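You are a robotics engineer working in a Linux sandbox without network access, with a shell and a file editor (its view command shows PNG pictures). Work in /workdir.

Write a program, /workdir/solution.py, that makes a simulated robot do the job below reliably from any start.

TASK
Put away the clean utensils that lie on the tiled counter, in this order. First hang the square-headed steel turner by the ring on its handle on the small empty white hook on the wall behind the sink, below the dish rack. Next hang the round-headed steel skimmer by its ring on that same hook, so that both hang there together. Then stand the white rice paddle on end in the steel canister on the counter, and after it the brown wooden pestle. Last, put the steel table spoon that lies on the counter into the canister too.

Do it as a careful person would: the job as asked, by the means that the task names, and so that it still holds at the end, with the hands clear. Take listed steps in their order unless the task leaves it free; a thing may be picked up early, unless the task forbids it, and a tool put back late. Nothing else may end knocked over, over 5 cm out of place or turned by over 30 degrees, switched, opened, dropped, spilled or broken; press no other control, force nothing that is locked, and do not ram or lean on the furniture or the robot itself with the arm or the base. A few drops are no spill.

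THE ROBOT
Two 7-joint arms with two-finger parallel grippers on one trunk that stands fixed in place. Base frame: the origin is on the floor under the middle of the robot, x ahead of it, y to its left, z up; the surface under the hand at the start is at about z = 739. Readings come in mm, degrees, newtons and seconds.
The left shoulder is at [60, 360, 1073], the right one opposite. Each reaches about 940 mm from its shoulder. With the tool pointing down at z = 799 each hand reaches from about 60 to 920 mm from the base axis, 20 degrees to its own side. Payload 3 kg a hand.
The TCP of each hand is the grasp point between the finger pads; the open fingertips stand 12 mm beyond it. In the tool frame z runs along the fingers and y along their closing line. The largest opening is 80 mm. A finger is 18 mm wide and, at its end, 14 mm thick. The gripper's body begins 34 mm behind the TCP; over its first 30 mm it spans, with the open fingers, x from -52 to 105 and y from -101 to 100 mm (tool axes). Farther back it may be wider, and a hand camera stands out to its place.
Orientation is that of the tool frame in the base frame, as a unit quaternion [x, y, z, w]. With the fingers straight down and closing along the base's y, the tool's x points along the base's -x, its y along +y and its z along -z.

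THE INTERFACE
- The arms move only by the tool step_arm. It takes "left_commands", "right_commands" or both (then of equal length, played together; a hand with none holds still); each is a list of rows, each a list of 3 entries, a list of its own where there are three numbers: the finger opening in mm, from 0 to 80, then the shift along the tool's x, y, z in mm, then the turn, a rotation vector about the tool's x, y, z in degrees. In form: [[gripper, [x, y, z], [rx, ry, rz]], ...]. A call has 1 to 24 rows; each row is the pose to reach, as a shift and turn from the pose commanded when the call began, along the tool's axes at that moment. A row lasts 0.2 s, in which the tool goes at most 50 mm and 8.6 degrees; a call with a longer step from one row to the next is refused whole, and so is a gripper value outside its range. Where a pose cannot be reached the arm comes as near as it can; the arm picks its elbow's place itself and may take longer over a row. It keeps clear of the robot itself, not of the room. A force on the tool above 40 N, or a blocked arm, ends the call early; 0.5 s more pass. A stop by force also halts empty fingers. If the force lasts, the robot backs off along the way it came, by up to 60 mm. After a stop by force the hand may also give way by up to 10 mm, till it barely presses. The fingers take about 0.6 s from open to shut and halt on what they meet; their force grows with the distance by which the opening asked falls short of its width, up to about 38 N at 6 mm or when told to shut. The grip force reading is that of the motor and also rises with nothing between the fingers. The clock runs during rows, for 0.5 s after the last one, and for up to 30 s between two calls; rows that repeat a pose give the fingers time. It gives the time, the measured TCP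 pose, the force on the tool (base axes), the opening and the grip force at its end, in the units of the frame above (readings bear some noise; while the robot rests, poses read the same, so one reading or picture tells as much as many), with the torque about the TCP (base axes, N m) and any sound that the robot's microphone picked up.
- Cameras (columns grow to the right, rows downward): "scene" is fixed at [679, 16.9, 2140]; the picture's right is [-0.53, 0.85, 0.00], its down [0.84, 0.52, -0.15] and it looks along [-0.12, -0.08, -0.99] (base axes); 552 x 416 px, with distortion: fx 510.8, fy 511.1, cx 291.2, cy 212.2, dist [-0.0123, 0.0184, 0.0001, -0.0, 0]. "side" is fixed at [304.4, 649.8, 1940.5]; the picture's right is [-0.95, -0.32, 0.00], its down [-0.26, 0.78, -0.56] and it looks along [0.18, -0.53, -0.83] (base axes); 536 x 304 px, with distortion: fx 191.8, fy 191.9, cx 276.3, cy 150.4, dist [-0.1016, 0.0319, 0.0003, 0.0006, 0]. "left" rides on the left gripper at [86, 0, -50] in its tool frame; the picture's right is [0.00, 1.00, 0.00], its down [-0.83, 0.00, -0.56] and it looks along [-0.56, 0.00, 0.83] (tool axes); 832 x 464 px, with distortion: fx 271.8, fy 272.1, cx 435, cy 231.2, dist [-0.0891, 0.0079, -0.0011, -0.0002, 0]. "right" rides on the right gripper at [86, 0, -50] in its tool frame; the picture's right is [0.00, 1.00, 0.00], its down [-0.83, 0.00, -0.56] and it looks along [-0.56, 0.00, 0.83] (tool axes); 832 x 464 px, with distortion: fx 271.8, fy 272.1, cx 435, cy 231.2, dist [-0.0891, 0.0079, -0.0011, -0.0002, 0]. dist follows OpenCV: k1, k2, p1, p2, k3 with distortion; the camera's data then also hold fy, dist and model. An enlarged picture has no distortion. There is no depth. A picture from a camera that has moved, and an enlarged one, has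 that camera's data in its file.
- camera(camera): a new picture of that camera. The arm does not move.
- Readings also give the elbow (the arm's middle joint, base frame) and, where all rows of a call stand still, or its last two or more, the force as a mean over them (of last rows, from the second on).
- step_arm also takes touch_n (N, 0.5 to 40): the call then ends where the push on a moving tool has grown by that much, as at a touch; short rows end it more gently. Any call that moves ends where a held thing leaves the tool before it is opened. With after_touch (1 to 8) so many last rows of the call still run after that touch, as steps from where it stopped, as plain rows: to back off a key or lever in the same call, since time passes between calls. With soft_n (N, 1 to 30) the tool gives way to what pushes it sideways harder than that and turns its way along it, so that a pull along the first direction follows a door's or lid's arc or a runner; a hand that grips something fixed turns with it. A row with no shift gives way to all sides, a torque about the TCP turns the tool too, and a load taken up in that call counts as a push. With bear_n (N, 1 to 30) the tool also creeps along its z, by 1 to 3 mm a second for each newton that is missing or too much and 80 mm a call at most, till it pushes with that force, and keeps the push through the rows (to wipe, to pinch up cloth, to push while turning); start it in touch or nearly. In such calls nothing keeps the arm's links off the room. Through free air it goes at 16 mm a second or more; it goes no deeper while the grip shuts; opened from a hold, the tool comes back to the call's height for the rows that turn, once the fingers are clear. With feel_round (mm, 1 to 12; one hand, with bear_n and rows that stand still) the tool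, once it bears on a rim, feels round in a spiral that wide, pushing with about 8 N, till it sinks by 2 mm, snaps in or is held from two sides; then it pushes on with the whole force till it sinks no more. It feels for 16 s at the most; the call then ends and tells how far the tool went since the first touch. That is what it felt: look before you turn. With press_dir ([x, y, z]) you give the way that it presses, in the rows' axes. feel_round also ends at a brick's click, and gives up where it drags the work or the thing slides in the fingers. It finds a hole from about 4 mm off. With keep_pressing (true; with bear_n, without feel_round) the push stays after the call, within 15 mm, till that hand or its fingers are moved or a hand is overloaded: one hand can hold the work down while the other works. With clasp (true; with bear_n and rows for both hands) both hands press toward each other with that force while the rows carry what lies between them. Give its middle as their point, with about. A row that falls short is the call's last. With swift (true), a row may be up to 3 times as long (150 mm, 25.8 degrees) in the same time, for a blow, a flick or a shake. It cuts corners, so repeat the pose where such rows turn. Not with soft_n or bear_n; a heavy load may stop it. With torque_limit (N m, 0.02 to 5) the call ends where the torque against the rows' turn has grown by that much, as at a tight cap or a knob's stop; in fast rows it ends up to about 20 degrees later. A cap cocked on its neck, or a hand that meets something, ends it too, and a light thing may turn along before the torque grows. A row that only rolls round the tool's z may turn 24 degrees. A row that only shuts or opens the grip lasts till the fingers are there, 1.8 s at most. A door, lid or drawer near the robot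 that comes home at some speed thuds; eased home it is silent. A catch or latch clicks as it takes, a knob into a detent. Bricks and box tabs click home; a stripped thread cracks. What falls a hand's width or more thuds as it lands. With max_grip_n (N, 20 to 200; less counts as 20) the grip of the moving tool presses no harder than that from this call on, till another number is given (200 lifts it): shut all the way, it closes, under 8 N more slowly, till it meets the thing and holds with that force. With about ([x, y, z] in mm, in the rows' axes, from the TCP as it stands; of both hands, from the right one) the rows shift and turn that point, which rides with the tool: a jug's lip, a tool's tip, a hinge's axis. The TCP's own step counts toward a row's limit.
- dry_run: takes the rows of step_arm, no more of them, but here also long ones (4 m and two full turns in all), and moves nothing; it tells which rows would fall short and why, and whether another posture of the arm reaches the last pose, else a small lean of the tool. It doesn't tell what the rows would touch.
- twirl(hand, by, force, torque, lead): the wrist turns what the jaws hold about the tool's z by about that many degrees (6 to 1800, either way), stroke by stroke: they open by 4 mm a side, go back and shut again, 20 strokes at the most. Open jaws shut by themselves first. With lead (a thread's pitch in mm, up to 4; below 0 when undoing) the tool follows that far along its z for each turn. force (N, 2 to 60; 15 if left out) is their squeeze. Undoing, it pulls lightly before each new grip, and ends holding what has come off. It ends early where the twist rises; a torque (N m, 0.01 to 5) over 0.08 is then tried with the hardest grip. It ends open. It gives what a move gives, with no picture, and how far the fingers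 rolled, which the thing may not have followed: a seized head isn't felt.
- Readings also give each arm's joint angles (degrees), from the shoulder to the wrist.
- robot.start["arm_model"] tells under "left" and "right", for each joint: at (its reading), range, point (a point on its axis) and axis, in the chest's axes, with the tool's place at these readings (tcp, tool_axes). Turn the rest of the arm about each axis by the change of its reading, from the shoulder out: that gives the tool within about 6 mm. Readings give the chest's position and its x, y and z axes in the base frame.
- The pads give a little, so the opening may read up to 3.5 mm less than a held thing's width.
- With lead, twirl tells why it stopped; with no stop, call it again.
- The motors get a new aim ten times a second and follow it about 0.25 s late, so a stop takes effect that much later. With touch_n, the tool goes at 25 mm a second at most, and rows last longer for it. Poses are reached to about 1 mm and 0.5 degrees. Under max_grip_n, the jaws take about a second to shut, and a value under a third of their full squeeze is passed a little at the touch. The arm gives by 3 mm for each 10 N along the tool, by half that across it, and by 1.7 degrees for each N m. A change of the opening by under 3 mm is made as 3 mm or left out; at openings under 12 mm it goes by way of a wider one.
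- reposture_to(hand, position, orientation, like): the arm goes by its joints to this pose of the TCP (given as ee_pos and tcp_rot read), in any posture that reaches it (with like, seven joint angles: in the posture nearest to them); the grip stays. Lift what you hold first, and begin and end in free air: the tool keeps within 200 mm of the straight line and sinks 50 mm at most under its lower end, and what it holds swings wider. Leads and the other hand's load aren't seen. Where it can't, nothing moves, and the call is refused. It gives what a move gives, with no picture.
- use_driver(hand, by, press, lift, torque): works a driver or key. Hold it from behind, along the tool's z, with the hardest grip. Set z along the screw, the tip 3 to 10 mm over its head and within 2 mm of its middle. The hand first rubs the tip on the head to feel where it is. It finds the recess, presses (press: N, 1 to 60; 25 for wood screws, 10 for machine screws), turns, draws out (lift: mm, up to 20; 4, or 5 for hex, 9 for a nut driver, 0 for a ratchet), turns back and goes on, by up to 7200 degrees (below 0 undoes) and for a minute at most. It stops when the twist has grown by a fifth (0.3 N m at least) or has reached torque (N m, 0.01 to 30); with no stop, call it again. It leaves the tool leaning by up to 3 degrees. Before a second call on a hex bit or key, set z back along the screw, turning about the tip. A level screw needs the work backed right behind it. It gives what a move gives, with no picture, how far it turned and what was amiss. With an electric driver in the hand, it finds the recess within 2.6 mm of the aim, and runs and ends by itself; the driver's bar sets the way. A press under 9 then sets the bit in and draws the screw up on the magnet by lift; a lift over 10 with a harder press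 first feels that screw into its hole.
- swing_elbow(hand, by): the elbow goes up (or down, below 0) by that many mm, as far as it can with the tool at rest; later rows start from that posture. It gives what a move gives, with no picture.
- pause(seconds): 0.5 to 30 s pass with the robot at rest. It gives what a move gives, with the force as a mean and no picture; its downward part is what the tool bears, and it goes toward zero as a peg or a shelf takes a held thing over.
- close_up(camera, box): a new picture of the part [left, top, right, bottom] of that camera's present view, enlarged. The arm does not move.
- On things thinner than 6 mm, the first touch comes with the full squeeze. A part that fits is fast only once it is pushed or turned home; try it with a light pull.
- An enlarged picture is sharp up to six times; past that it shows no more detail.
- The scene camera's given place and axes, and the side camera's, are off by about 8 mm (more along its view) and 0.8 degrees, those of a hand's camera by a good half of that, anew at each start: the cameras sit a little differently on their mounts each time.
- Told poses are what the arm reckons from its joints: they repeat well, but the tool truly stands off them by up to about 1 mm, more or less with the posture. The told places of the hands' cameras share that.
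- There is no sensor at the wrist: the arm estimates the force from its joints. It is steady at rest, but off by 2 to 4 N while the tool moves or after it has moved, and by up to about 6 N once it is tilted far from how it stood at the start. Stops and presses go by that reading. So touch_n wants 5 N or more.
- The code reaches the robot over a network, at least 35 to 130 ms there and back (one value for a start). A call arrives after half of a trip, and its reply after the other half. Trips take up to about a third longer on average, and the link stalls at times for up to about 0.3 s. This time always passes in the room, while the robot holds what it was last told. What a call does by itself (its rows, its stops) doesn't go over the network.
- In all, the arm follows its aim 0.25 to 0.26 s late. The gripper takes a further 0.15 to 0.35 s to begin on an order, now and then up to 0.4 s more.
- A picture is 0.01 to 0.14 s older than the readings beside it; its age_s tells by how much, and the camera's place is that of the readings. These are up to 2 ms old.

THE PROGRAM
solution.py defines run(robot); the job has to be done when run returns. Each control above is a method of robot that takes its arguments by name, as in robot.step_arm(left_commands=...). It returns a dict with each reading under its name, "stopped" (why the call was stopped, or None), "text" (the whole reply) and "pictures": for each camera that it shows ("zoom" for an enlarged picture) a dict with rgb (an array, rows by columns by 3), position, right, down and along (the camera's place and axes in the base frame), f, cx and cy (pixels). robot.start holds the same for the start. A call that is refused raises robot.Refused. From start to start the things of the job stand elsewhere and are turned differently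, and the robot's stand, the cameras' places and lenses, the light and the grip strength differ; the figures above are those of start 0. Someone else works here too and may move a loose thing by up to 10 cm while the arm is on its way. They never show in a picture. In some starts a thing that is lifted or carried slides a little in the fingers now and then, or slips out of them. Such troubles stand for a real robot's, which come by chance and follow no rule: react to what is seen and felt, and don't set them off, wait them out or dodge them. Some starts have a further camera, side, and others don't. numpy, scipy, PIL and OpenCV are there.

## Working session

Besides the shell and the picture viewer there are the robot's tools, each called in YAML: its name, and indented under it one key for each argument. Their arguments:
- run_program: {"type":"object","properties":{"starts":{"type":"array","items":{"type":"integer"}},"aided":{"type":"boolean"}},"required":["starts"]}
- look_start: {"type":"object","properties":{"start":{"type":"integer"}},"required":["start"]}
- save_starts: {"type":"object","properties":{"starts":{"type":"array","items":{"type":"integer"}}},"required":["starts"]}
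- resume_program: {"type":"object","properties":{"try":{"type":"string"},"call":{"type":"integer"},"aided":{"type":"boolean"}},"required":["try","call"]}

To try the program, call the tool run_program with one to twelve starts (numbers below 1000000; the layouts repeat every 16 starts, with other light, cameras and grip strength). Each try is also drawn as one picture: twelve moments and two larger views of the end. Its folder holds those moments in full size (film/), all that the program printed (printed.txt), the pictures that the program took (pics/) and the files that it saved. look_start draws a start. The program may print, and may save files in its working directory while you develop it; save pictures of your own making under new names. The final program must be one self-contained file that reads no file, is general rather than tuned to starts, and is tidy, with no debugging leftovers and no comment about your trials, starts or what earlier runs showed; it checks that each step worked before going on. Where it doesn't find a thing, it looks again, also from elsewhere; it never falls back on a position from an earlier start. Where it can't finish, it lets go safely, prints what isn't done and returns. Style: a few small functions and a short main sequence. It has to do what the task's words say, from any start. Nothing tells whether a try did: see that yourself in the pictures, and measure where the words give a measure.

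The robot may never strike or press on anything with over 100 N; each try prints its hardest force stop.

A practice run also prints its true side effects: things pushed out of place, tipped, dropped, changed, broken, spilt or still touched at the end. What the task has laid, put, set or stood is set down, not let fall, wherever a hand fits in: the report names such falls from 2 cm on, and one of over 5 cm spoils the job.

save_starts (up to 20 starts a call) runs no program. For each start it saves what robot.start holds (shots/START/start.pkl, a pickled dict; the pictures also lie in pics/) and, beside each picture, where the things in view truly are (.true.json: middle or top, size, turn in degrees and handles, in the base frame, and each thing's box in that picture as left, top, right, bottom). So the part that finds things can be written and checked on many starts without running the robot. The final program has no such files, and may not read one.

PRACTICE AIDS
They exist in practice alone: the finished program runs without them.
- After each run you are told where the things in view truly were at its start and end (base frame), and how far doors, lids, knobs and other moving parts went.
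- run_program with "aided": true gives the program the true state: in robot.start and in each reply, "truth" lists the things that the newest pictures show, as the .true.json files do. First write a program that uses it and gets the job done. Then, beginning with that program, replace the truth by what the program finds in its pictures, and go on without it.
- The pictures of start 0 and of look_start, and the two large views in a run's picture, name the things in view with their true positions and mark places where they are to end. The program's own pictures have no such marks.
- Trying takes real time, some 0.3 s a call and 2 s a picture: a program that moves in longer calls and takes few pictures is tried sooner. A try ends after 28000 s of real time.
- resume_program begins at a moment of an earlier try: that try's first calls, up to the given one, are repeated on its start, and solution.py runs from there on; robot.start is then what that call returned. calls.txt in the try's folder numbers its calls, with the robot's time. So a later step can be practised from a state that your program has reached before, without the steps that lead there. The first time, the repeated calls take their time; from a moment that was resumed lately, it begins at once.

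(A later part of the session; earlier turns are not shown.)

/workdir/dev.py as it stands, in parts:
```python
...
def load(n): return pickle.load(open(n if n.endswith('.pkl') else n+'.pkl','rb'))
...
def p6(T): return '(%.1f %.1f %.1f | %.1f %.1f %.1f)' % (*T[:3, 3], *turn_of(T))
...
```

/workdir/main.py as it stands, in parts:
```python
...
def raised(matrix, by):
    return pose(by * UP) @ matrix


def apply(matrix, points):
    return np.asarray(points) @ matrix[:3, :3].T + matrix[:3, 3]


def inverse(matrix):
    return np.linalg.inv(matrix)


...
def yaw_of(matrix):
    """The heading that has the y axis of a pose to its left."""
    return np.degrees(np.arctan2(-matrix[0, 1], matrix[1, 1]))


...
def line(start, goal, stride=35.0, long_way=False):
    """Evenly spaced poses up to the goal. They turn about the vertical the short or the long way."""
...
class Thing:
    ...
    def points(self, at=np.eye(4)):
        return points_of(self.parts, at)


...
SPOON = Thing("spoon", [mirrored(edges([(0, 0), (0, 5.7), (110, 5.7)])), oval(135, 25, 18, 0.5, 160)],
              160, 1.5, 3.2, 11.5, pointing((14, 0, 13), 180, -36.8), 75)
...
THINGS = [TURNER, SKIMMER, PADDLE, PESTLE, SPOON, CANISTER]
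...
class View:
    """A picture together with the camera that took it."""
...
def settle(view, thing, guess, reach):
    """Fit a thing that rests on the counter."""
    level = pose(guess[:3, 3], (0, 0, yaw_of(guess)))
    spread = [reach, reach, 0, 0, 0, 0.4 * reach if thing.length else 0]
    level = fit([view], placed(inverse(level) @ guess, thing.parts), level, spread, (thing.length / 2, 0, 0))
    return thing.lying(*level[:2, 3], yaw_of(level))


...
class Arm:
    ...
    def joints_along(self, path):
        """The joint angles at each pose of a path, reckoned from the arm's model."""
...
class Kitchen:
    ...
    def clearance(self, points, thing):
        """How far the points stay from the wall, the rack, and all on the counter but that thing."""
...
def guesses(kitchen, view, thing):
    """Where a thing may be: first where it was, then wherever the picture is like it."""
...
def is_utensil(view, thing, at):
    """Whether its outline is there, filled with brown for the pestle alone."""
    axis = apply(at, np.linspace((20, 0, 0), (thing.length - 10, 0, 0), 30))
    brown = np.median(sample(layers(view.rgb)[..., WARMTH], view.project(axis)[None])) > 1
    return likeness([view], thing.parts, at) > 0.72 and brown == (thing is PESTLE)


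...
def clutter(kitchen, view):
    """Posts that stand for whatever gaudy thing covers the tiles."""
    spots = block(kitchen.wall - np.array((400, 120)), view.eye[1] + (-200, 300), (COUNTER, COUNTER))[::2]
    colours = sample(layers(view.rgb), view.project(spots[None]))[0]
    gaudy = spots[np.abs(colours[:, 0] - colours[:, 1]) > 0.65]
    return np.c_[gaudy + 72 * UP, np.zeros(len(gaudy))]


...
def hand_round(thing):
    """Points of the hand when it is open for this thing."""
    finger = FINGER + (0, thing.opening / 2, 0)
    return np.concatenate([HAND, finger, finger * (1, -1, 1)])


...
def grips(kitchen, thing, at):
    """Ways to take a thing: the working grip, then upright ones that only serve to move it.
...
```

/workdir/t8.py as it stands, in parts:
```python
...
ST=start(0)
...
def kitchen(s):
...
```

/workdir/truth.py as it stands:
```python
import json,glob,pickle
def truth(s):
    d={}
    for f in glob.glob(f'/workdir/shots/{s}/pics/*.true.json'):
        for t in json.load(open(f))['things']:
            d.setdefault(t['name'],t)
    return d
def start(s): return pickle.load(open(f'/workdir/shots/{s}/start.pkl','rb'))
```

run_program:
  starts: [100,101,102,103,104,105]

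```text
start 100: the program ran to its end; ended at 632 s after 324 calls; force stops 0; side effects: none; picture: runs/022_start100/film.png
truly, at the start (base frame, mm): steel turner middle [461.0, -30.0, 741.0], turned -90.0 degrees; white hook top [771.0, -454.0, 1175.0], turned -90.0 degrees; steel skimmer middle [463.0, 100.0, 741.0], turned -90.0 degrees; rice paddle middle [360.0, 225.0, 744.0], turned -139.0 degrees; rack pot top [606.0, 210.0, 743.0], turned 99.0 degrees; pestle middle [543.0, 413.0, 759.0], turned -90.0 degrees; table spoon middle [403.0, 541.0, 741.0], turned 43.0 degrees; steel canister middle [606.0, 210.0, 802.0], turned 99.0 degrees; rice bowl middle [660.0, -185.0, 1379.0], turned -90.0 degrees; rice bowl middle [660.0, -249.0, 1379.0], turned -90.0 degrees; rice bowl middle [660.0, -313.0, 1379.0], turned -90.0 degrees; steel dipper middle [752.0, 212.0, 1262.0], turned 0.0 degrees; rice bowl middle [660.0, -377.0, 1379.0], turned -90.0 degrees; hand towel middle [762.0, 119.0, 1187.0], its own corners [[739.0, 165.0, 1139.0], [756.0, 54.0, 1051.0], [766.0, 122.0, 1367.0], [782.0, 164.0, 1130.0]], 19% lying open; towel loop middle [766.0, 122.0, 1381.0], turned -90.0 degrees; small cup middle [620.0, -442.0, 1353.0], turned 110.0 degrees
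truly, at the end (base frame, mm): steel turner middle [779.0, -454.0, 1056.0], turned 99.0 degrees; steel skimmer middle [765.0, -455.0, 1054.0], turned 101.0 degrees; rice paddle middle [633.0, 172.0, 833.0], turned 132.0 degrees; rack pot top [606.0, 210.0, 743.0], turned 99.0 degrees; pestle middle [627.0, 208.0, 829.0], turned -34.0 degrees; table spoon middle [600.0, 187.0, 806.0], turned 135.0 degrees; steel canister middle [606.0, 210.0, 802.0], turned 99.0 degrees; kitchen tap spout middle [686.0, -260.0, 976.0], turned to 0.0 degrees (shut -45.0, open 25.0); bag of garlic middle [689.0, 672.0, 1160.0], turned -90.0 degrees; hand towel middle [766.0, 485.0, 1158.0], its own corners [[751.0, 550.0, 1059.0], [764.0, 418.0, 1107.0], [775.0, 428.0, 1069.0], [785.0, 546.0, 1107.0]], 17% lying open; small cup middle [620.0, -442.0, 1353.0], turned 110.0 degrees; plastic colander middle [667.0, 572.0, 774.0], turned -90.0 degrees; rice bowl middle [660.0, -313.0, 1379.0], turned -90.0 degrees; rice bowl middle [660.0, -249.0, 1379.0], turned -90.0 degrees; rice bowl middle [660.0, -377.0, 1379.0], turned -90.0 degrees; steel dipper middle [752.0, 212.0, 1262.0], turned 0.0 degrees
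truly, parts that move: kitchen tap spout turns from -45 (shut) to 25 (open) degrees: 0 at the start, 0 to 0 on the way, 0 at the end; kitchen tap lever turns from 0 (shut) to 50 (open) degrees: 0 at the start, 0 to 0 on the way, 0 at the end
All five utensils are put away.

start 101: the program ran to its end; ended at 580 s after 336 calls; force stops 0; side effects: none; picture: runs/022_start101/film.png
truly, at the start (base frame, mm): steel turner middle [511.0, -80.0, 741.0], turned -90.0 degrees; white hook top [821.0, -504.0, 1175.0], turned -90.0 degrees; steel skimmer middle [513.0, 50.0, 741.0], turned -90.0 degrees; rice paddle middle [441.0, 175.0, 744.0], turned 137.0 degrees; rack pot top [664.0, 227.0, 743.0], turned 89.0 degrees; pestle middle [593.0, 362.0, 759.0], turned -90.0 degrees; table spoon middle [413.0, 346.0, 741.0], turned 52.0 degrees; steel canister middle [664.0, 227.0, 802.0], turned 89.0 degrees; rice bowl middle [710.0, -235.0, 1379.0], turned -90.0 degrees; rice bowl middle [710.0, -299.0, 1379.0], turned -90.0 degrees; rice bowl middle [710.0, -363.0, 1379.0], turned -90.0 degrees; steel dipper middle [802.0, 162.0, 1262.0], turned 0.0 degrees; towel loop middle [816.0, 435.0, 1375.0], turned -90.0 degrees; rice bowl middle [710.0, -427.0, 1379.0], turned -90.0 degrees; hand towel middle [816.0, 435.0, 1158.0], its own corners [[801.0, 499.0, 1059.0], [814.0, 367.0, 1107.0], [825.0, 378.0, 1069.0], [835.0, 495.0, 1107.0]], 17% lying open; towel loop middle [816.0, 72.0, 1381.0], turned -90.0 degrees
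truly, at the end (base frame, mm): steel turner middle [831.0, -504.0, 1057.0], turned 98.0 degrees; white hook top [821.0, -504.0, 1175.0], turned -90.0 degrees; steel skimmer middle [816.0, -504.0, 1054.0], turned 100.0 degrees; rice paddle middle [691.0, 186.0, 835.0], turned 129.0 degrees; rack pot top [664.0, 227.0, 743.0], turned 89.0 degrees; pestle middle [684.0, 220.0, 829.0], turned -22.0 degrees; table spoon middle [623.0, 226.0, 823.0], turned -6.0 degrees; steel canister middle [664.0, 227.0, 802.0], turned 89.0 degrees; bag of garlic middle [739.0, 622.0, 1160.0], turned -90.0 degrees; hand towel middle [816.0, 435.0, 1158.0], its own corners [[801.0, 499.0, 1059.0], [814.0, 367.0, 1107.0], [825.0, 378.0, 1069.0], [835.0, 495.0, 1107.0]], 17% lying open; kitchen tap spout middle [736.0, -310.0, 976.0], turned to 0.0 degrees (shut -45.0, open 25.0); plastic colander middle [717.0, 520.0, 774.0], turned -90.0 degrees; steel dipper middle [802.0, 162.0, 1262.0], turned 0.0 degrees; rice bowl middle [710.0, -299.0, 1379.0], turned -90.0 degrees; rice bowl middle [710.0, -235.0, 1379.0], turned -90.0 degrees; small cup middle [670.0, -493.0, 1353.0], turned 110.0 degrees
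truly, parts that move: kitchen tap spout turns from -45 (shut) to 25 (open) degrees: 0 at the start, 0 to 0 on the way, 0 at the end; kitchen tap lever turns from 0 (shut) to 50 (open) degrees: 0 at the start, 0 to 0 on the way, 0 at the end; infrared hob dial turns from 0 (shut) to 180 (open) degrees: 0 at the start, 0 to 0 on the way, 0 at the end
All five utensils are put away.

start 102: the program ran to its end; ended at 509 s after 267 calls; force stops 0; side effects: none; picture: runs/022_start102/film.png
truly, at the start (base frame, mm): steel turner middle [511.0, -80.0, 741.0], turned -90.0 degrees; white hook top [821.0, -504.0, 1175.0], turned -90.0 degrees; steel skimmer middle [513.0, 50.0, 741.0], turned -90.0 degrees; rice paddle middle [416.0, 219.0, 744.0], turned -76.0 degrees; rack pot top [638.0, 213.0, 743.0], turned 140.0 degrees; pestle middle [593.0, 363.0, 759.0], turned -90.0 degrees; table spoon middle [490.0, 483.0, 741.0], turned -31.0 degrees; steel canister middle [638.0, 213.0, 802.0], turned 140.0 degrees; rice bowl middle [710.0, -235.0, 1379.0], turned -90.0 degrees; rice bowl middle [710.0, -299.0, 1379.0], turned -90.0 degrees; rice bowl middle [710.0, -363.0, 1379.0], turned -90.0 degrees; rice bowl middle [710.0, -427.0, 1379.0], turned -90.0 degrees; small cup middle [670.0, -492.0, 1353.0], turned 110.0 degrees; kitchen tap spout middle [736.0, -310.0, 976.0], turned to 0.0 degrees (shut -45.0, open 25.0); steel dipper middle [802.0, 162.0, 1262.0], turned 0.0 degrees; rice bowl middle [715.0, -315.0, 1606.0], turned -90.0 degrees
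truly, at the end (base frame, mm): steel turner middle [828.0, -504.0, 1057.0], turned 99.0 degrees; white hook top [821.0, -504.0, 1175.0], turned -90.0 degrees; steel skimmer middle [819.0, -504.0, 1054.0], turned 99.0 degrees; rice paddle middle [665.0, 174.0, 834.0], turned 130.0 degrees; rack pot top [638.0, 213.0, 743.0], turned 140.0 degrees; pestle middle [660.0, 210.0, 829.0], turned -29.0 degrees; table spoon middle [621.0, 183.0, 813.0], turned 117.0 degrees; steel canister middle [638.0, 213.0, 802.0], turned 140.0 degrees; bag of garlic middle [739.0, 622.0, 1160.0], turned -90.0 degrees; hand towel middle [816.0, 435.0, 1158.0], its own corners [[801.0, 500.0, 1059.0], [814.0, 368.0, 1107.0], [825.0, 378.0, 1069.0], [835.0, 496.0, 1107.0]], 17% lying open; kitchen tap spout middle [736.0, -310.0, 976.0], turned to 0.0 degrees (shut -45.0, open 25.0); plastic colander middle [716.0, 520.0, 774.0], turned -90.0 degrees; steel dipper middle [802.0, 162.0, 1262.0], turned 0.0 degrees; rice bowl middle [710.0, -299.0, 1379.0], turned -90.0 degrees; rice bowl middle [710.0, -235.0, 1379.0], turned -90.0 degrees; small cup middle [670.0, -492.0, 1353.0], turned 110.0 degrees
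truly, parts that move: kitchen tap spout turns from -45 (shut) to 25 (open) degrees: 0 at the start, 0 to 0 on the way, 0 at the end; kitchen tap lever turns from 0 (shut) to 50 (open) degrees: 0 at the start, 0 to 0 on the way, 0 at the end
All five utensils are put away.

start 103: the program ran to its end; ended at 530 s after 269 calls; force stops 0; side effects: none; picture: runs/022_start103/film.png
truly, at the start (base frame, mm): steel turner middle [561.0, -80.0, 741.0], turned -90.0 degrees; white hook top [871.0, -504.0, 1175.0], turned -90.0 degrees; steel skimmer middle [563.0, 50.0, 741.0], turned -90.0 degrees; rice paddle middle [459.0, 303.0, 744.0], turned -52.0 degrees; rack pot top [697.0, 175.0, 743.0], turned -54.0 degrees; pestle middle [643.0, 362.0, 759.0], turned -90.0 degrees; table spoon middle [563.0, 507.0, 741.0], turned -55.0 degrees; steel canister middle [697.0, 175.0, 802.0], turned -54.0 degrees; rice bowl middle [760.0, -235.0, 1379.0], turned -90.0 degrees; rice bowl middle [760.0, -299.0, 1379.0], turned -90.0 degrees; rice bowl middle [760.0, -363.0, 1379.0], turned -90.0 degrees; steel dipper middle [852.0, 162.0, 1262.0], turned 0.0 degrees; towel loop middle [866.0, 72.0, 1381.0], turned -90.0 degrees; rice bowl middle [760.0, -427.0, 1379.0], turned -90.0 degrees; tea cup middle [800.0, -223.0, 1603.0], turned -90.0 degrees; rice bowl middle [765.0, -315.0, 1606.0], turned -90.0 degrees
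truly, at the end (base frame, mm): steel turner middle [880.0, -504.0, 1057.0], turned 100.0 degrees; steel skimmer middle [868.0, -504.0, 1054.0], turned 100.0 degrees; rice paddle middle [723.0, 136.0, 834.0], turned 134.0 degrees; rack pot top [697.0, 175.0, 743.0], turned -54.0 degrees; pestle middle [718.0, 170.0, 829.0], turned -23.0 degrees; table spoon middle [690.0, 153.0, 806.0], turned 135.0 degrees; steel canister middle [697.0, 175.0, 802.0], turned -54.0 degrees; hand towel middle [866.0, 435.0, 1158.0], its own corners [[851.0, 499.0, 1059.0], [864.0, 367.0, 1107.0], [875.0, 378.0, 1069.0], [885.0, 495.0, 1107.0]], 17% lying open; bag of garlic middle [789.0, 622.0, 1160.0], turned -90.0 degrees; plastic colander middle [767.0, 520.0, 774.0], turned -90.0 degrees; steel dipper middle [852.0, 162.0, 1262.0], turned 0.0 degrees; kitchen tap spout middle [786.0, -310.0, 976.0], turned to 0.0 degrees (shut -45.0, open 25.0)
truly, parts that move: kitchen tap spout turns from -45 (shut) to 25 (open) degrees: 0 at the start, 0 to 0 on the way, 0 at the end; kitchen tap lever turns from 0 (shut) to 50 (open) degrees: 0 at the start, 0 to 0 on the way, 0 at the end; infrared hob dial turns from 0 (shut) to 180 (open) degrees: 0 at the start, 0 to 0 on the way, 0 at the end
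All five utensils are put away.

start 104: the program ran to its end; ended at 645 s after 467 calls; force stops 0; side effects: none; picture: runs/022_start104/film.png
truly, at the start (base frame, mm): steel turner middle [511.0, -80.0, 741.0], turned -90.0 degrees; white hook top [821.0, -504.0, 1175.0], turned -90.0 degrees; steel skimmer middle [513.0, 50.0, 741.0], turned -90.0 degrees; rice paddle middle [400.0, 180.0, 744.0], turned -57.0 degrees; rack pot top [645.0, 174.0, 743.0], turned 137.0 degrees; pestle middle [593.0, 362.0, 759.0], turned -90.0 degrees; table spoon middle [406.0, 605.0, 741.0], turned 34.0 degrees; steel canister middle [645.0, 174.0, 802.0], turned 137.0 degrees; rice bowl middle [710.0, -235.0, 1379.0], turned -90.0 degrees; rice bowl middle [710.0, -299.0, 1379.0], turned -90.0 degrees; steel dipper middle [802.0, 162.0, 1262.0], turned 0.0 degrees; rice bowl middle [710.0, -363.0, 1379.0], turned -90.0 degrees; towel loop middle [816.0, 435.0, 1375.0], turned -90.0 degrees; hand towel middle [816.0, 435.0, 1158.0], its own corners [[801.0, 499.0, 1059.0], [814.0, 367.0, 1107.0], [825.0, 378.0, 1069.0], [835.0, 495.0, 1107.0]], 17% lying open; hand towel middle [812.0, 69.0, 1187.0], its own corners [[789.0, 115.0, 1139.0], [806.0, 4.0, 1051.0], [816.0, 72.0, 1367.0], [832.0, 114.0, 1130.0]], 19% lying open; towel loop middle [816.0, 72.0, 1381.0], turned -90.0 degrees
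truly, at the end (base frame, mm): steel turner middle [828.0, -504.0, 1057.0], turned 99.0 degrees; white hook top [821.0, -504.0, 1175.0], turned -90.0 degrees; steel skimmer middle [818.0, -504.0, 1054.0], turned 100.0 degrees; rice paddle middle [672.0, 134.0, 834.0], turned 123.0 degrees; pestle middle [667.0, 169.0, 829.0], turned -31.0 degrees; table spoon middle [598.0, 390.0, 741.0], turned 168.0 degrees; steel canister middle [645.0, 174.0, 802.0], turned 137.0 degrees; bag of garlic middle [739.0, 622.0, 1160.0], turned -90.0 degrees; hand towel middle [816.0, 435.0, 1158.0], its own corners [[801.0, 499.0, 1059.0], [814.0, 367.0, 1107.0], [825.0, 378.0, 1069.0], [835.0, 495.0, 1107.0]], 17% lying open; kitchen tap spout middle [736.0, -310.0, 976.0], turned to 0.0 degrees (shut -45.0, open 25.0); plastic colander middle [717.0, 520.0, 774.0], turned -90.0 degrees; steel dipper middle [802.0, 162.0, 1262.0], turned 0.0 degrees; rice bowl middle [710.0, -299.0, 1379.0], turned -90.0 degrees; rice bowl middle [710.0, -235.0, 1379.0], turned -90.0 degrees; rice bowl middle [710.0, -363.0, 1379.0], turned -90.0 degrees; rice bowl middle [710.0, -427.0, 1379.0], turned -90.0 degrees
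truly, parts that move: kitchen tap spout turns from -45 (shut) to 25 (open) degrees: 0 at the start, 0 to 0 on the way, 0 at the end; kitchen tap lever turns from 0 (shut) to 50 (open) degrees: 0 at the start, 0 to 0 on the way, 0 at the end
Trying again: the spoon is not in the hand
Trying again: the spoon cannot be reached
Trying again: the spoon cannot be reached
Trying again: the spoon cannot be reached
Trying again: the spoon cannot be reached
Trying again: the spoon cannot be reached
Trying again: the spoon cannot be reached
Trying again: the spoon cannot be reached
Trying again: the spoon cannot be reached
Trying again: the spoon cannot be reached
Stopped: the spoon could not be put away. Not put away: spoon.

start 105: the program ran to its end; ended at 645 s after 351 calls; force stops 0; side effects: none; picture: runs/022_start105/film.png
truly, at the start (base frame, mm): steel turner middle [611.0, -80.0, 741.0], turned -90.0 degrees; white hook top [921.0, -504.0, 1175.0], turned -90.0 degrees; steel skimmer middle [613.0, 50.0, 741.0], turned -90.0 degrees; rice paddle middle [515.0, 195.0, 744.0], turned -43.0 degrees; rack pot top [707.0, 220.0, 743.0], turned -35.0 degrees; pestle middle [693.0, 363.0, 759.0], turned -90.0 degrees; table spoon middle [566.0, 590.0, 741.0], turned 111.0 degrees; steel canister middle [707.0, 220.0, 802.0], turned -35.0 degrees; rice bowl middle [810.0, -235.0, 1379.0], turned -90.0 degrees; rice bowl middle [810.0, -299.0, 1379.0], turned -90.0 degrees; rice bowl middle [810.0, -363.0, 1379.0], turned -90.0 degrees; steel dipper middle [902.0, 162.0, 1262.0], turned 0.0 degrees
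truly, at the end (base frame, mm): steel turner middle [928.0, -504.0, 1057.0], turned 98.0 degrees; white hook top [921.0, -504.0, 1175.0], turned -90.0 degrees; steel skimmer middle [920.0, -504.0, 1054.0], turned 99.0 degrees; rice paddle middle [733.0, 180.0, 834.0], turned 134.0 degrees; rack pot top [707.0, 220.0, 743.0], turned -36.0 degrees; pestle middle [729.0, 216.0, 829.0], turned -40.0 degrees; table spoon middle [700.0, 194.0, 807.0], turned 135.0 degrees; steel canister middle [707.0, 220.0, 802.0], turned -36.0 degrees; bag of garlic middle [839.0, 622.0, 1160.0], turned -90.0 degrees; hand towel middle [916.0, 435.0, 1158.0], its own corners [[901.0, 500.0, 1059.0], [914.0, 368.0, 1107.0], [925.0, 378.0, 1069.0], [935.0, 496.0, 1107.0]], 17% lying open; plastic colander middle [816.0, 520.0, 774.0], turned -90.0 degrees; steel dipper middle [902.0, 162.0, 1262.0], turned 0.0 degrees
truly, parts that move: kitchen tap spout turns from -45 (shut) to 25 (open) degrees: 0 at the start, 0 to 0 on the way, 0 at the end; kitchen tap lever turns from 0 (shut) to 50 (open) degrees: 0 at the start, 0 to 0 on the way, 0 at the end; infrared hob dial turns from 0 (shut) to 180 (open) degrees: 0 at the start, 0 to 0 on the way, 0 at the end
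Trying again: the turner is not in the hand
Trying again: the skimmer is not in the hand
All five utensils are put away.
```

View /workdir/runs/022_start104/film.png

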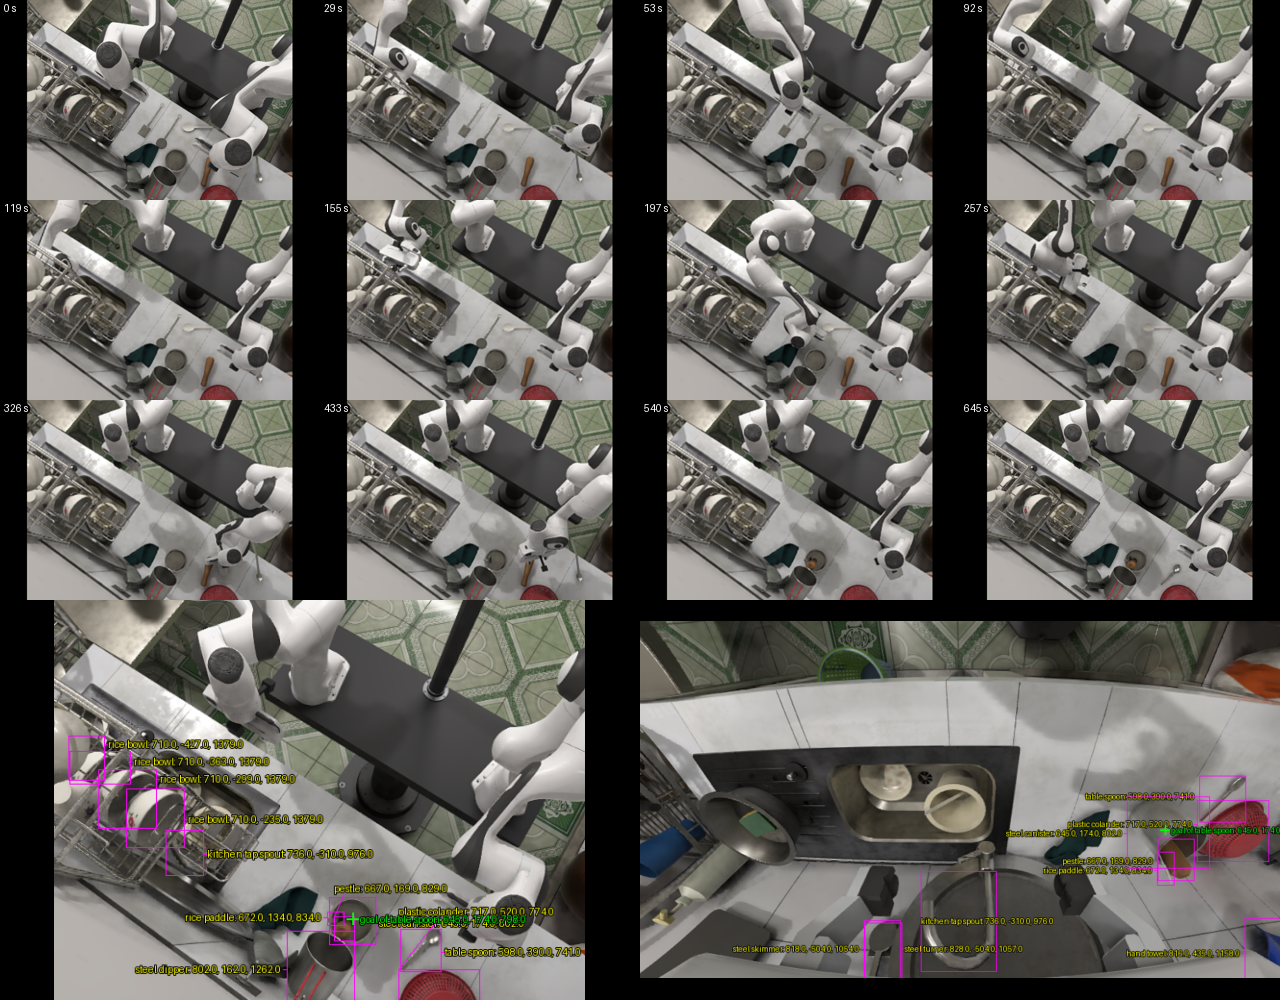

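```bash
cd /workdir && ls runs/022_start104; ls runs/022_start104/pics | tail -5; wc -l runs/022_start104/calls.txt; sed -n '250,345p' runs/022_start104/calls.txt | cut -c1-150; cat t8.py
```

```text
calls.txt
film
film.png
pics
printed.txt
solution.py
508_zoom.png
510_left.json
510_left.png
511_zoom.json
511_zoom.png
467 runs/022_start104/calls.txt
250 502.3 s camera
251 503.4 s step_arm
252 503.5 s camera
253 504.3 s step_arm
254 504.5 s camera
255 504.6 s close_up
256 505.8 s step_arm
257 506.0 s camera
258 506.1 s close_up
259 507.1 s step_arm
260 508.0 s dry_run
261 508.3 s dry_run
262 514.0 s step_arm
263 515.0 s step_arm
264 515.1 s camera
265 516.6 s step_arm
266 520.1 s step_arm
267 523.4 s step_arm
268 526.0 s step_arm
269 526.8 s step_arm
270 528.1 s step_arm
271 528.2 s camera
272 528.4 s close_up
273 534.2 s step_arm
274 539.6 s step_arm
275 541.9 s step_arm
276 542.7 s step_arm
277 543.9 s step_arm
278 545.6 s step_arm
279 545.8 s camera
280 546.0 s close_up
281 546.4 s close_up
282 547.6 s step_arm
283 547.7 s camera
284 547.8 s close_up
285 548.8 s step_arm
286 549.7 s step_arm
287 549.8 s camera
288 550.0 s close_up
289 551.1 s step_arm
290 551.3 s camera
291 551.4 s close_up
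292 552.4 s step_arm
293 553.3 s step_arm
294 553.4 s camera
295 553.6 s close_up
296 554.8 s step_arm
297 554.9 s camera
298 555.0 s close_up
299 556.0 s step_arm
300 556.9 s step_arm
301 557.1 s camera
302 557.2 s close_up
303 558.4 s step_arm
304 558.5 s camera
305 558.6 s close_up
306 559.6 s step_arm
307 560.6 s step_arm
308 560.8 s camera
309 560.9 s close_up
310 562.1 s step_arm
311 562.2 s camera
312 562.4 s close_up
313 563.4 s step_arm
314 564.3 s step_arm
315 564.4 s camera
316 564.5 s close_up
317 565.7 s step_arm
318 565.8 s camera
319 566.0 s close_up
320 567.0 s step_arm
321 567.9 s step_arm
322 568.0 s camera
323 568.1 s close_up
324 569.3 s step_arm
325 569.5 s camera
326 569.6 s close_up
327 570.6 s step_arm
328 571.5 s step_arm
329 571.6 s camera
330 571.8 s close_up
331 572.9 s step_arm
332 573.1 s camera
333 573.2 s close_up
334 574.2 s step_arm
335 575.2 s step_arm
336 575.3 s camera
337 575.5 s close_up
338 576.7 s step_arm
339 576.8 s camera
340 577.0 s close_up
341 578.0 s step_arm
342 578.8 s step_arm
343 579.0 s camera
344 579.1 s close_up
345 580.3 s step_arm
from dev import *
import main
from kin import Model
ST=start(0)
class R:
    def __init__(s): s.start=ST
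    def dry_run(s,**k): return {'text':''}
def kitchen(s):
    tr=truth(s); k=Kitchen(R()); hx,hy,_=np.add(tr['steel turner']['centre'],(310,-424,0)); k.hook=pose((hx-15,hy,1188))
    for arm,y in((k.left,900),(k.right,450)):
        arm.home=arm.aim=pointing((k.wall-340,hy+y,1060))
        q,e=Model(ST['arm_model'][arm.side]).ik(arm.home[:3,3],arm.home[:3,:3],arm.posture)
        arm.reading=dict(arm.reading); arm.reading[arm.side+'_joint angles']=q
    k.places={th:true_pose(s,th) for th in THINGS}
    g=block((k.wall-400,k.wall-120),(-100,900),(COUNTER,COUNTER)); g=g[(np.hypot(g[:,0]-(k.wall-126),g[:,1]-hy-1024)<108)|((g[:,0]>k.wall-210)&(abs(g[:,1]-hy-510)<60))]
    k.clutter[0]=np.c_[g+72*UP,np.zeros(len(g))]
    return k
def plan(k,thing):
    at=k.places[thing]; hy=k.hook[1,3]
    for grip,swing in grips(k,thing,at):
        if route(k,thing,at@swing,grip): sp=None if grip is thing.grip else (round(grip[0,3]),round(yaw_of(grip))); break
    else: return 'NONE'
    o='s%.0f '%yaw_of(swing)+('' if sp is None else str(sp))
    if sp:
        S=free_spots(k,thing)
        for a in S:
            if route(k,thing,a,thing.grip) and route(k,thing,a,grip): o+='->(%.0f %.0f %.0f)'%(a[0,3]-k.wall,a[1,3]-hy-454,yaw_of(a)); break
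        else: o+='->NOHANDY' if any(route(k,thing,a,grip) for a in S) else '->NOROOM'
    return o
if __name__=='__main__':
  for s in range(16):
    k=kitchen(s); out=[]; t0=time.time()
    for thing in THINGS[:5]:
        out.append(thing.name[-6:]+' '+plan(k,thing))
        k.done.append(thing); del k.places[thing]
    print(s,' | '.join(out),'%.1f'%(time.time()-t0))
```

```bash
cd /workdir && ls runs/022_start104/pics | sort -n | tail -12; cat dev.py | head -60; python3 - <<'E'
import json
j=json.load(open('/workdir/runs/022_start104/pics/510_left.json')); print(j)
E
```

```text
503_left.json
503_left.png
504_zoom.json
504_zoom.png
507_left.json
507_left.png
508_zoom.json
508_zoom.png
510_left.json
510_left.png
511_zoom.json
511_zoom.png
import pickle,json,glob,sys,time,os
from main import *
from truth import truth,start
np.set_printoptions(precision=2,suppress=True,linewidth=200)
def load(n): return pickle.load(open(n if n.endswith('.pkl') else n+'.pkl','rb'))
def tool(p,h):
    s=p['state']; T=np.eye(4); T[:3,3]=s[h+'_ee_pos']; T[:3,:3]=Rotation.from_quat(s[h+'_tcp_rot']).as_matrix(); return T
def lv(n):
    d=load(n); v=View.__new__(View); v.__dict__=d['view']; v.fields={}; v.layers=slice(None); v.d=d; return v
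def draw(v,parts,at,im=None,k=1,col=(0,0,255)):
    if im is None: im=cv2.resize(v.rgb[:,:,::-1],None,fx=k,fy=k,interpolation=cv2.INTER_CUBIC)
    for a,b in (v.outline(np.concatenate(parts),at[None])[0]+.5)*k-.5:
        if np.abs([a,b]).max()<1e4: cv2.line(im,tuple(((a*.75+b*.25)*16).astype(int)),tuple(((b*.75+a*.25)*16).astype(int)),col,1,cv2.LINE_AA,4)
    return im
def p6(T): return '(%.1f %.1f %.1f | %.1f %.1f %.1f)' % (*T[:3, 3], *turn_of(T))
def true_pose(tr,th):
    if isinstance(tr,int): tr=truth(tr%16)
    t=tr[{'turner':'steel turner','skimmer':'steel skimmer','spoon':'table spoon','canister':'steel canister'}.get(th.name,th.name)]
    c=np.array(t['centre'])
    if th is CANISTER: return th.lying(c[0],c[1],0)
    yaw={'turner':0,'skimmer':0,'pestle':13.6}.get(th.name,t['yaw'])
    o=c-heading(yaw)*((th.length-10.8)/2 if th in(TURNER,SKIMMER) else th.length/2)
    return th.lying(o[0],o[1],yaw)
{'position': [415.0, 396.0, 1110.1], 'right': [0.0018, 1.0, 0.0014], 'down': [0.8299, -0.0023, 0.5578], 'along': [0.5578, 0.0, -0.8299], 'f': 271.8, 'cx': 435.0, 'cy': 231.2, 'fy': 272.1, 'dist': [-0.0891, 0.0079, -0.0011, -0.0002, 0], 'model': 'radial', 'age_s': 0.023}
```

View /workdir/runs/022_start104/pics/510_left.png

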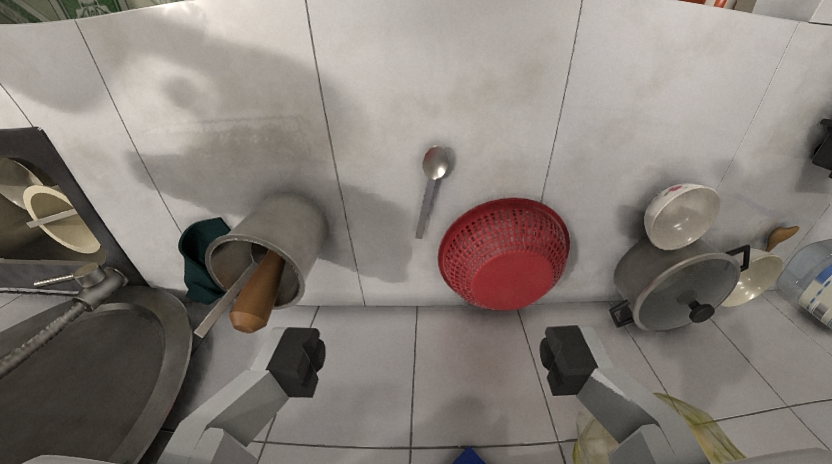

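```bash
cd /workdir && cat > t22.py <<'E'
from t8 import *
from PIL import Image
def pic(p):
    j=json.load(open(p+'.json')); j={k:(np.array(v) if isinstance(v,list) else v) for k,v in j.items()}; j['rgb']=np.array(Image.open(p+'.png').convert('RGB')); return View(j)
k=kitchen(8); v=pic('runs/022_start104/pics/510_left')
print('wall',k.wall)
for th in THINGS[:4]: k.done.append(th); del k.places[th]
del k.places[SPOON]
k.clutter={0:clutter(k,v)}
print(len(k.clutter[0]),k.clutter[0].min(0),k.clutter[0].max(0))
at=settle(v,SPOON,next(guesses(k,v,SPOON)),5); print(p6(at),is_utensil(v,SPOON,at)); k.places[SPOON]=at
arm=k.left; thing=SPOON; hand=hand_round(thing)
for grip,swing in grips(k,thing,at):
    goal=at@swing@grip; o='%s s%.0f x%.0f y%.0f cl %.0f'%('W' if grip is thing.grip else 'u',yaw_of(swing),grip[0,3],yaw_of(grip),k.clearance(apply(goal,hand),thing))
    laden=np.concatenate([hand, thing.points(inverse(grip))])
    for lift,lw in product((110,200),(False,True)):
        path=line(arm.aim,raised(goal,lift),long_way=lw)
        low, high = np.transpose(ST["arm_model"]['left']["range"])
        J=np.array([np.minimum(a-low,high-a) for a in arm.joints_along(path+[goal])])
        o+=' | n%d c%.0f j%d:%.0f'%(len(path),min(k.clearance(apply(s,laden),thing) for s in path[::-2]),J.min(0).argmin()+1,J.min())
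    print(o)
print(np.array(ST["arm_model"]['left']["range"]))
E
python3 t22.py
```

```text
wall 842.0
105 [615.33 404.33 811.     0.  ] [722.   626.56 811.     0.  ]
(751.2 -59.1 740.5 | 3.9 -1.5 138.7) False
W s-0 x14 y180 cl -214 | n16 c-214 j4:-6 | n52 c-214 j3:-43858 | n15 c-214 j3:-5974 | n52 c-214 j5:-2383
u s-0 x75 y-0 cl -58 | n20 c-58 j7:-51 | n32 c-58 j7:28 | n20 c-60 j7:-53 | n32 c-64 j7:25
u s-0 x75 y180 cl -64 | n15 c-64 j2:36 | n47 c-64 j7:-228 | n14 c-65 j2:36 | n47 c-64 j7:-231
u s-0 x55 y-0 cl -73 | n20 c-73 j7:-51 | n32 c-73 j7:27 | n20 c-73 j7:-53 | n32 c-73 j7:25
u s-0 x55 y180 cl -79 | n15 c-79 j2:30 | n47 c-79 j7:-228 | n14 c-79 j2:32 | n47 c-79 j7:-231
u s-0 x35 y-0 cl -88 | n20 c-88 j7:-51 | n32 c-88 j7:27 | n20 c-88 j7:-53 | n32 c-88 j7:25
u s-0 x35 y180 cl -94 | n16 c-94 j2:21 | n47 c-94 j7:-229 | n15 c-94 j2:28 | n47 c-94 j7:-230
u s-40 x75 y-0 cl -75 | n15 c-75 j7:-11 | n38 c-75 j7:-13 | n15 c-75 j7:-12 | n38 c-75 j7:-16
u s-40 x75 y180 cl -77 | n15 c-77 j4:36 | n41 c-77 j7:-190 | n14 c-77 j4:37 | n41 c-77 j7:-193
u s-40 x55 y-0 cl -90 | n15 c-90 j7:-11 | n38 c-90 j7:-13 | n15 c-90 j7:-12 | n38 c-90 j7:-15
u s-40 x55 y180 cl -92 | n15 c-92 j2:31 | n41 c-92 j7:-190 | n14 c-92 j2:32 | n41 c-92 j7:-192
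[[-164.  164.]
 [ -99.   99.]
 [-164.  164.]
 [   6.  174.]
 [-164.  164.]
 [ -33.  179.]
 [-209.  119.]]
```

```bash
cd /workdir && sed -i 's/^at=settle.*/at=SPOON.lying(*((598,390,0)-heading(168)*80)[:2],168); k.places[SPOON]=at/' t22.py && python3 t22.py
```

```text
wall 842.0
105 [615.33 404.33 811.     0.  ] [722.   626.56 811.     0.  ]
W s-0 x14 y180 cl -165 | n8 c-165 j2:37 | n56 c-165 j7:-231 | n8 c-165 j2:38 | n56 c-165 j7:-238
W s-12 x14 y180 cl -160 | n10 c-160 j2:39 | n54 c-160 j7:-222 | n10 c-160 j2:40 | n54 c-160 j7:-230
W s12 x14 y180 cl -159 | n8 c-159 j2:37 | n58 c-159 j7:-240 | n6 c-159 j2:37 | n58 c-159 j7:-246
W s-24 x14 y180 cl -147 | n11 c-147 j4:39 | n52 c-147 j7:-213 | n11 c-147 j4:39 | n52 c-147 j7:-223
W s24 x14 y180 cl -165 | n8 c-165 j2:37 | n56 c-165 j7:-144 | n8 c-165 j2:38 | n56 c-165 j7:-150
u s-0 x75 y-0 cl -4 | n25 c-1 j7:-45 | n28 c-7 j7:13 | n25 c-32 j7:-49 | n28 c-27 j7:7
u s-0 x75 y180 cl -5 | n7 c9 j4:36 | n51 c1 j7:-228 | n5 c-25 j4:38 | n51 c-35 j7:-236
u s-0 x55 y-0 cl -5 | n25 c-4 j7:-45 | n28 c-8 j7:15 | n25 c-44 j7:-48 | n28 c-38 j7:10
u s-0 x55 y180 cl -5 | n7 c7 j4:36 | n51 c-6 j7:-227 | n5 c-26 j4:38 | n51 c-40 j7:-234
u s-0 x35 y-0 cl -21 | n25 c-21 j7:-45 | n28 c-21 j7:16 | n25 c-49 j7:-48 | n28 c-50 j7:12
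u s-0 x35 y180 cl -5 | n7 c-4 j4:37 | n51 c-10 j7:-226 | n6 c-44 j4:38 | n51 c-44 j7:-232
u s-20 x75 y-0 cl -5 | n22 c6 j7:-24 | n31 c-2 j7:-9 | n22 c-36 j7:-26 | n31 c-31 j7:-15
u s-20 x75 y180 cl -4 | n7 c8 j4:36 | n48 c3 j7:-209 | n6 c-25 j4:37 | n48 c-34 j7:-218
u s-20 x55 y-0 cl -5 | n22 c-7 j7:-24 | n31 c-14 j7:-7 | n22 c-43 j7:-26 | n31 c-34 j7:-13
u s-20 x55 y180 cl -5 | n7 c2 j4:36 | n48 c-5 j7:-208 | n6 c-39 j4:38 | n48 c-38 j7:-215
u s-20 x35 y-0 cl -14 | n22 c-14 j7:-24 | n31 c-14 j7:-5 | n22 c-46 j7:-26 | n31 c-42 j7:-10
u s-20 x35 y180 cl -11 | n7 c-11 j4:37 | n48 c-11 j7:-207 | n6 c-52 j4:38 | n48 c-45 j7:-213
u s20 x75 y-0 cl -3 | n25 c-0 j4:35 | n28 c-3 j7:-67 | n25 c-32 j7:30 | n28 c-27 j7:-72
u s20 x75 y180 cl -1 | n7 c9 j4:36 | n52 c-0 j7:-147 | n5 c-24 j4:38 | n52 c-37 j7:-155
u s20 x55 y-0 cl -5 | n25 c-8 j4:35 | n28 c-9 j7:-66 | n25 c-44 j7:32 | n28 c-37 j7:-71
u s20 x55 y180 cl -5 | n7 c8 j4:36 | n52 c-8 j7:-145 | n5 c-26 j4:38 | n52 c-42 j7:-152
u s20 x35 y-0 cl -21 | n25 c-21 j4:35 | n28 c-21 j7:-66 | n25 c-52 j7:34 | n28 c-49 j7:-70
u s20 x35 y180 cl -5 | n7 c-1 j4:37 | n52 c-15 j7:-143 | n6 c-42 j4:38 | n52 c-46 j7:-149
u s-40 x75 y-0 cl -4 | n19 c1 j7:-3 | n34 c-1 j7:-31 | n19 c-36 j7:-4 | n34 c-33 j7:-37
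u s-40 x75 y180 cl -5 | n9 c-13 j4:36 | n45 c2 j7:-191 | n9 c-44 j4:36 | n45 c-32 j7:-199
u s-40 x55 y-0 cl -5 | n19 c-11 j7:-3 | n34 c-8 j7:-28 | n19 c-38 j7:-5 | n34 c-39 j7:-34
u s-40 x55 y180 cl -6 | n9 c-21 j4:36 | n45 c-1 j7:-189 | n9 c-46 j4:37 | n45 c-38 j7:-196
u s-40 x35 y-0 cl -14 | n19 c-19 j7:-3 | n34 c-20 j7:-26 | n19 c-49 j7:-5 | n34 c-45 j7:-32
u s-40 x35 y180 cl -21 | n9 c-22 j4:36 | n45 c-21 j7:-188 | n9 c-47 j4:37 | n45 c-48 j7:-194
u s40 x35 y-0 cl -16 | n23 c-16 j4:35 | n31 c-16 j7:-87 | n23 c-48 j4:36 | n31 c-42 j7:-92
u s40 x35 y180 cl -10 | n7 c-10 j4:37 | n49 c-11 j7:-124 | n6 c-50 j4:38 | n49 c-46 j7:-130
W s-34 x14 y180 cl -129 | n13 c-129 j4:38 | n51 c-129 j7:-206 | n13 c-129 j4:39 | n51 c-129 j7:-217
W s34 x14 y180 cl -162 | n9 c-162 j2:38 | n54 c-162 j7:-136 | n9 c-162 j2:39 | n54 c-162 j7:-143
[[-164.  164.]
 [ -99.   99.]
 [-164.  164.]
 [   6.  174.]
 [-164.  164.]
 [ -33.  179.]
 [-209.  119.]]
```

```bash
cd /workdir && cat t18.py; python3 t18.py 0{14,15,16,17,18,19,20,21} 2>&1 | tail -40; python3 - <<'E'
from truth import truth
import json,glob
for f in glob.glob('/workdir/shots/8/pics/*.true.json')+glob.glob('/workdir/shots/8/*.true.json'):
    for t in json.load(open(f)) if isinstance(json.load(open(f)),list) else json.load(open(f)).get('things',[]):
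        if t['name'] in('plastic colander',) or (t.get('centre',[0,0,0])[2]<900 and t.get('centre',[0,0,0])[1]>480): print({k:t[k] for k in t if k in('name','centre','size')})
E
```

```text
import re,glob,sys
R=re.compile(r' *(\S+) #(\d+) ([lr]) (\S+) \((\S+) (\S+) (\S+) \| y(\S+)\) p(\S+) .* gap (\S+)(.*)')
for r in sys.argv[1:]:
  for d in sorted(glob.glob(f'runs/{r}_*')):
    out=[]; cur=None; th=''
    for l in open(d+'/log.txt'):
        if m:=re.search(r'like \S*take (\w+)',l): th=m[1]
        if not (m:=R.match(l)): continue
        if m[4].endswith('take>grip'): cur=[th[:3]+('^' if abs(float(m[9]))<10 else ''),float(m[1]),'z%.1f'%(float(m[7])-739)]; out.append(cur)
        elif cur and len(cur)==3 and ('left the tool' in m[11] or float(m[10])<2): cur.append('SLIP %.0fs h%.0f'%(float(m[1])-cur[1],float(m[7])-739))
    print(d[5:],' | '.join(' '.join([c[0]]+c[2:]) for c in out))
014_start12 tur z15.5 SLIP 34s h173 | tur z15.3 | ski z15.2 | pad^ z12.0 | pad z15.2 SLIP 5s h53 | pad z14.9 | pes z25.0 | spo z15.3
014_start26 tur z14.9 | ski^ z12.2 | ski^ z12.0 | ski z14.9 | pad^ z21.0 | pad^ z12.1 | pad z15.1 SLIP 7s h104 | pad z14.9 | pes z24.7 | spo z14.9
014_start29 tur z15.6 | ski z15.8 | pad^ z12.7 | pad^ z12.2 SLIP 8s h98 | pad^ z12.4 | pad z14.9 | pes z25.2 | spo z15.2
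Traceback (most recent call last):
  File "/workdir/t18.py", line 6, in <module>
    for l in open(d+'/log.txt'):
             ~~~~^^^^^^^^^^^^^^
FileNotFoundError: [Errno 2] No such file or directory: 'runs/015_start26/log.txt'
{'name': 'table spoon', 'centre': [406.0, 605.0, 741.0], 'size': [160.0, 36.0, 10.0]}
{'name': 'table spoon', 'centre': [406.0, 605.0, 741.0], 'size': [160.0, 36.0, 10.0]}
{'name': 'table spoon', 'centre': [406.0, 605.0, 741.0], 'size': [160.0, 36.0, 10.0]}
{'name': 'table spoon', 'centre': [406.0, 605.0, 741.0], 'size': [160.0, 36.0, 10.0]}
```

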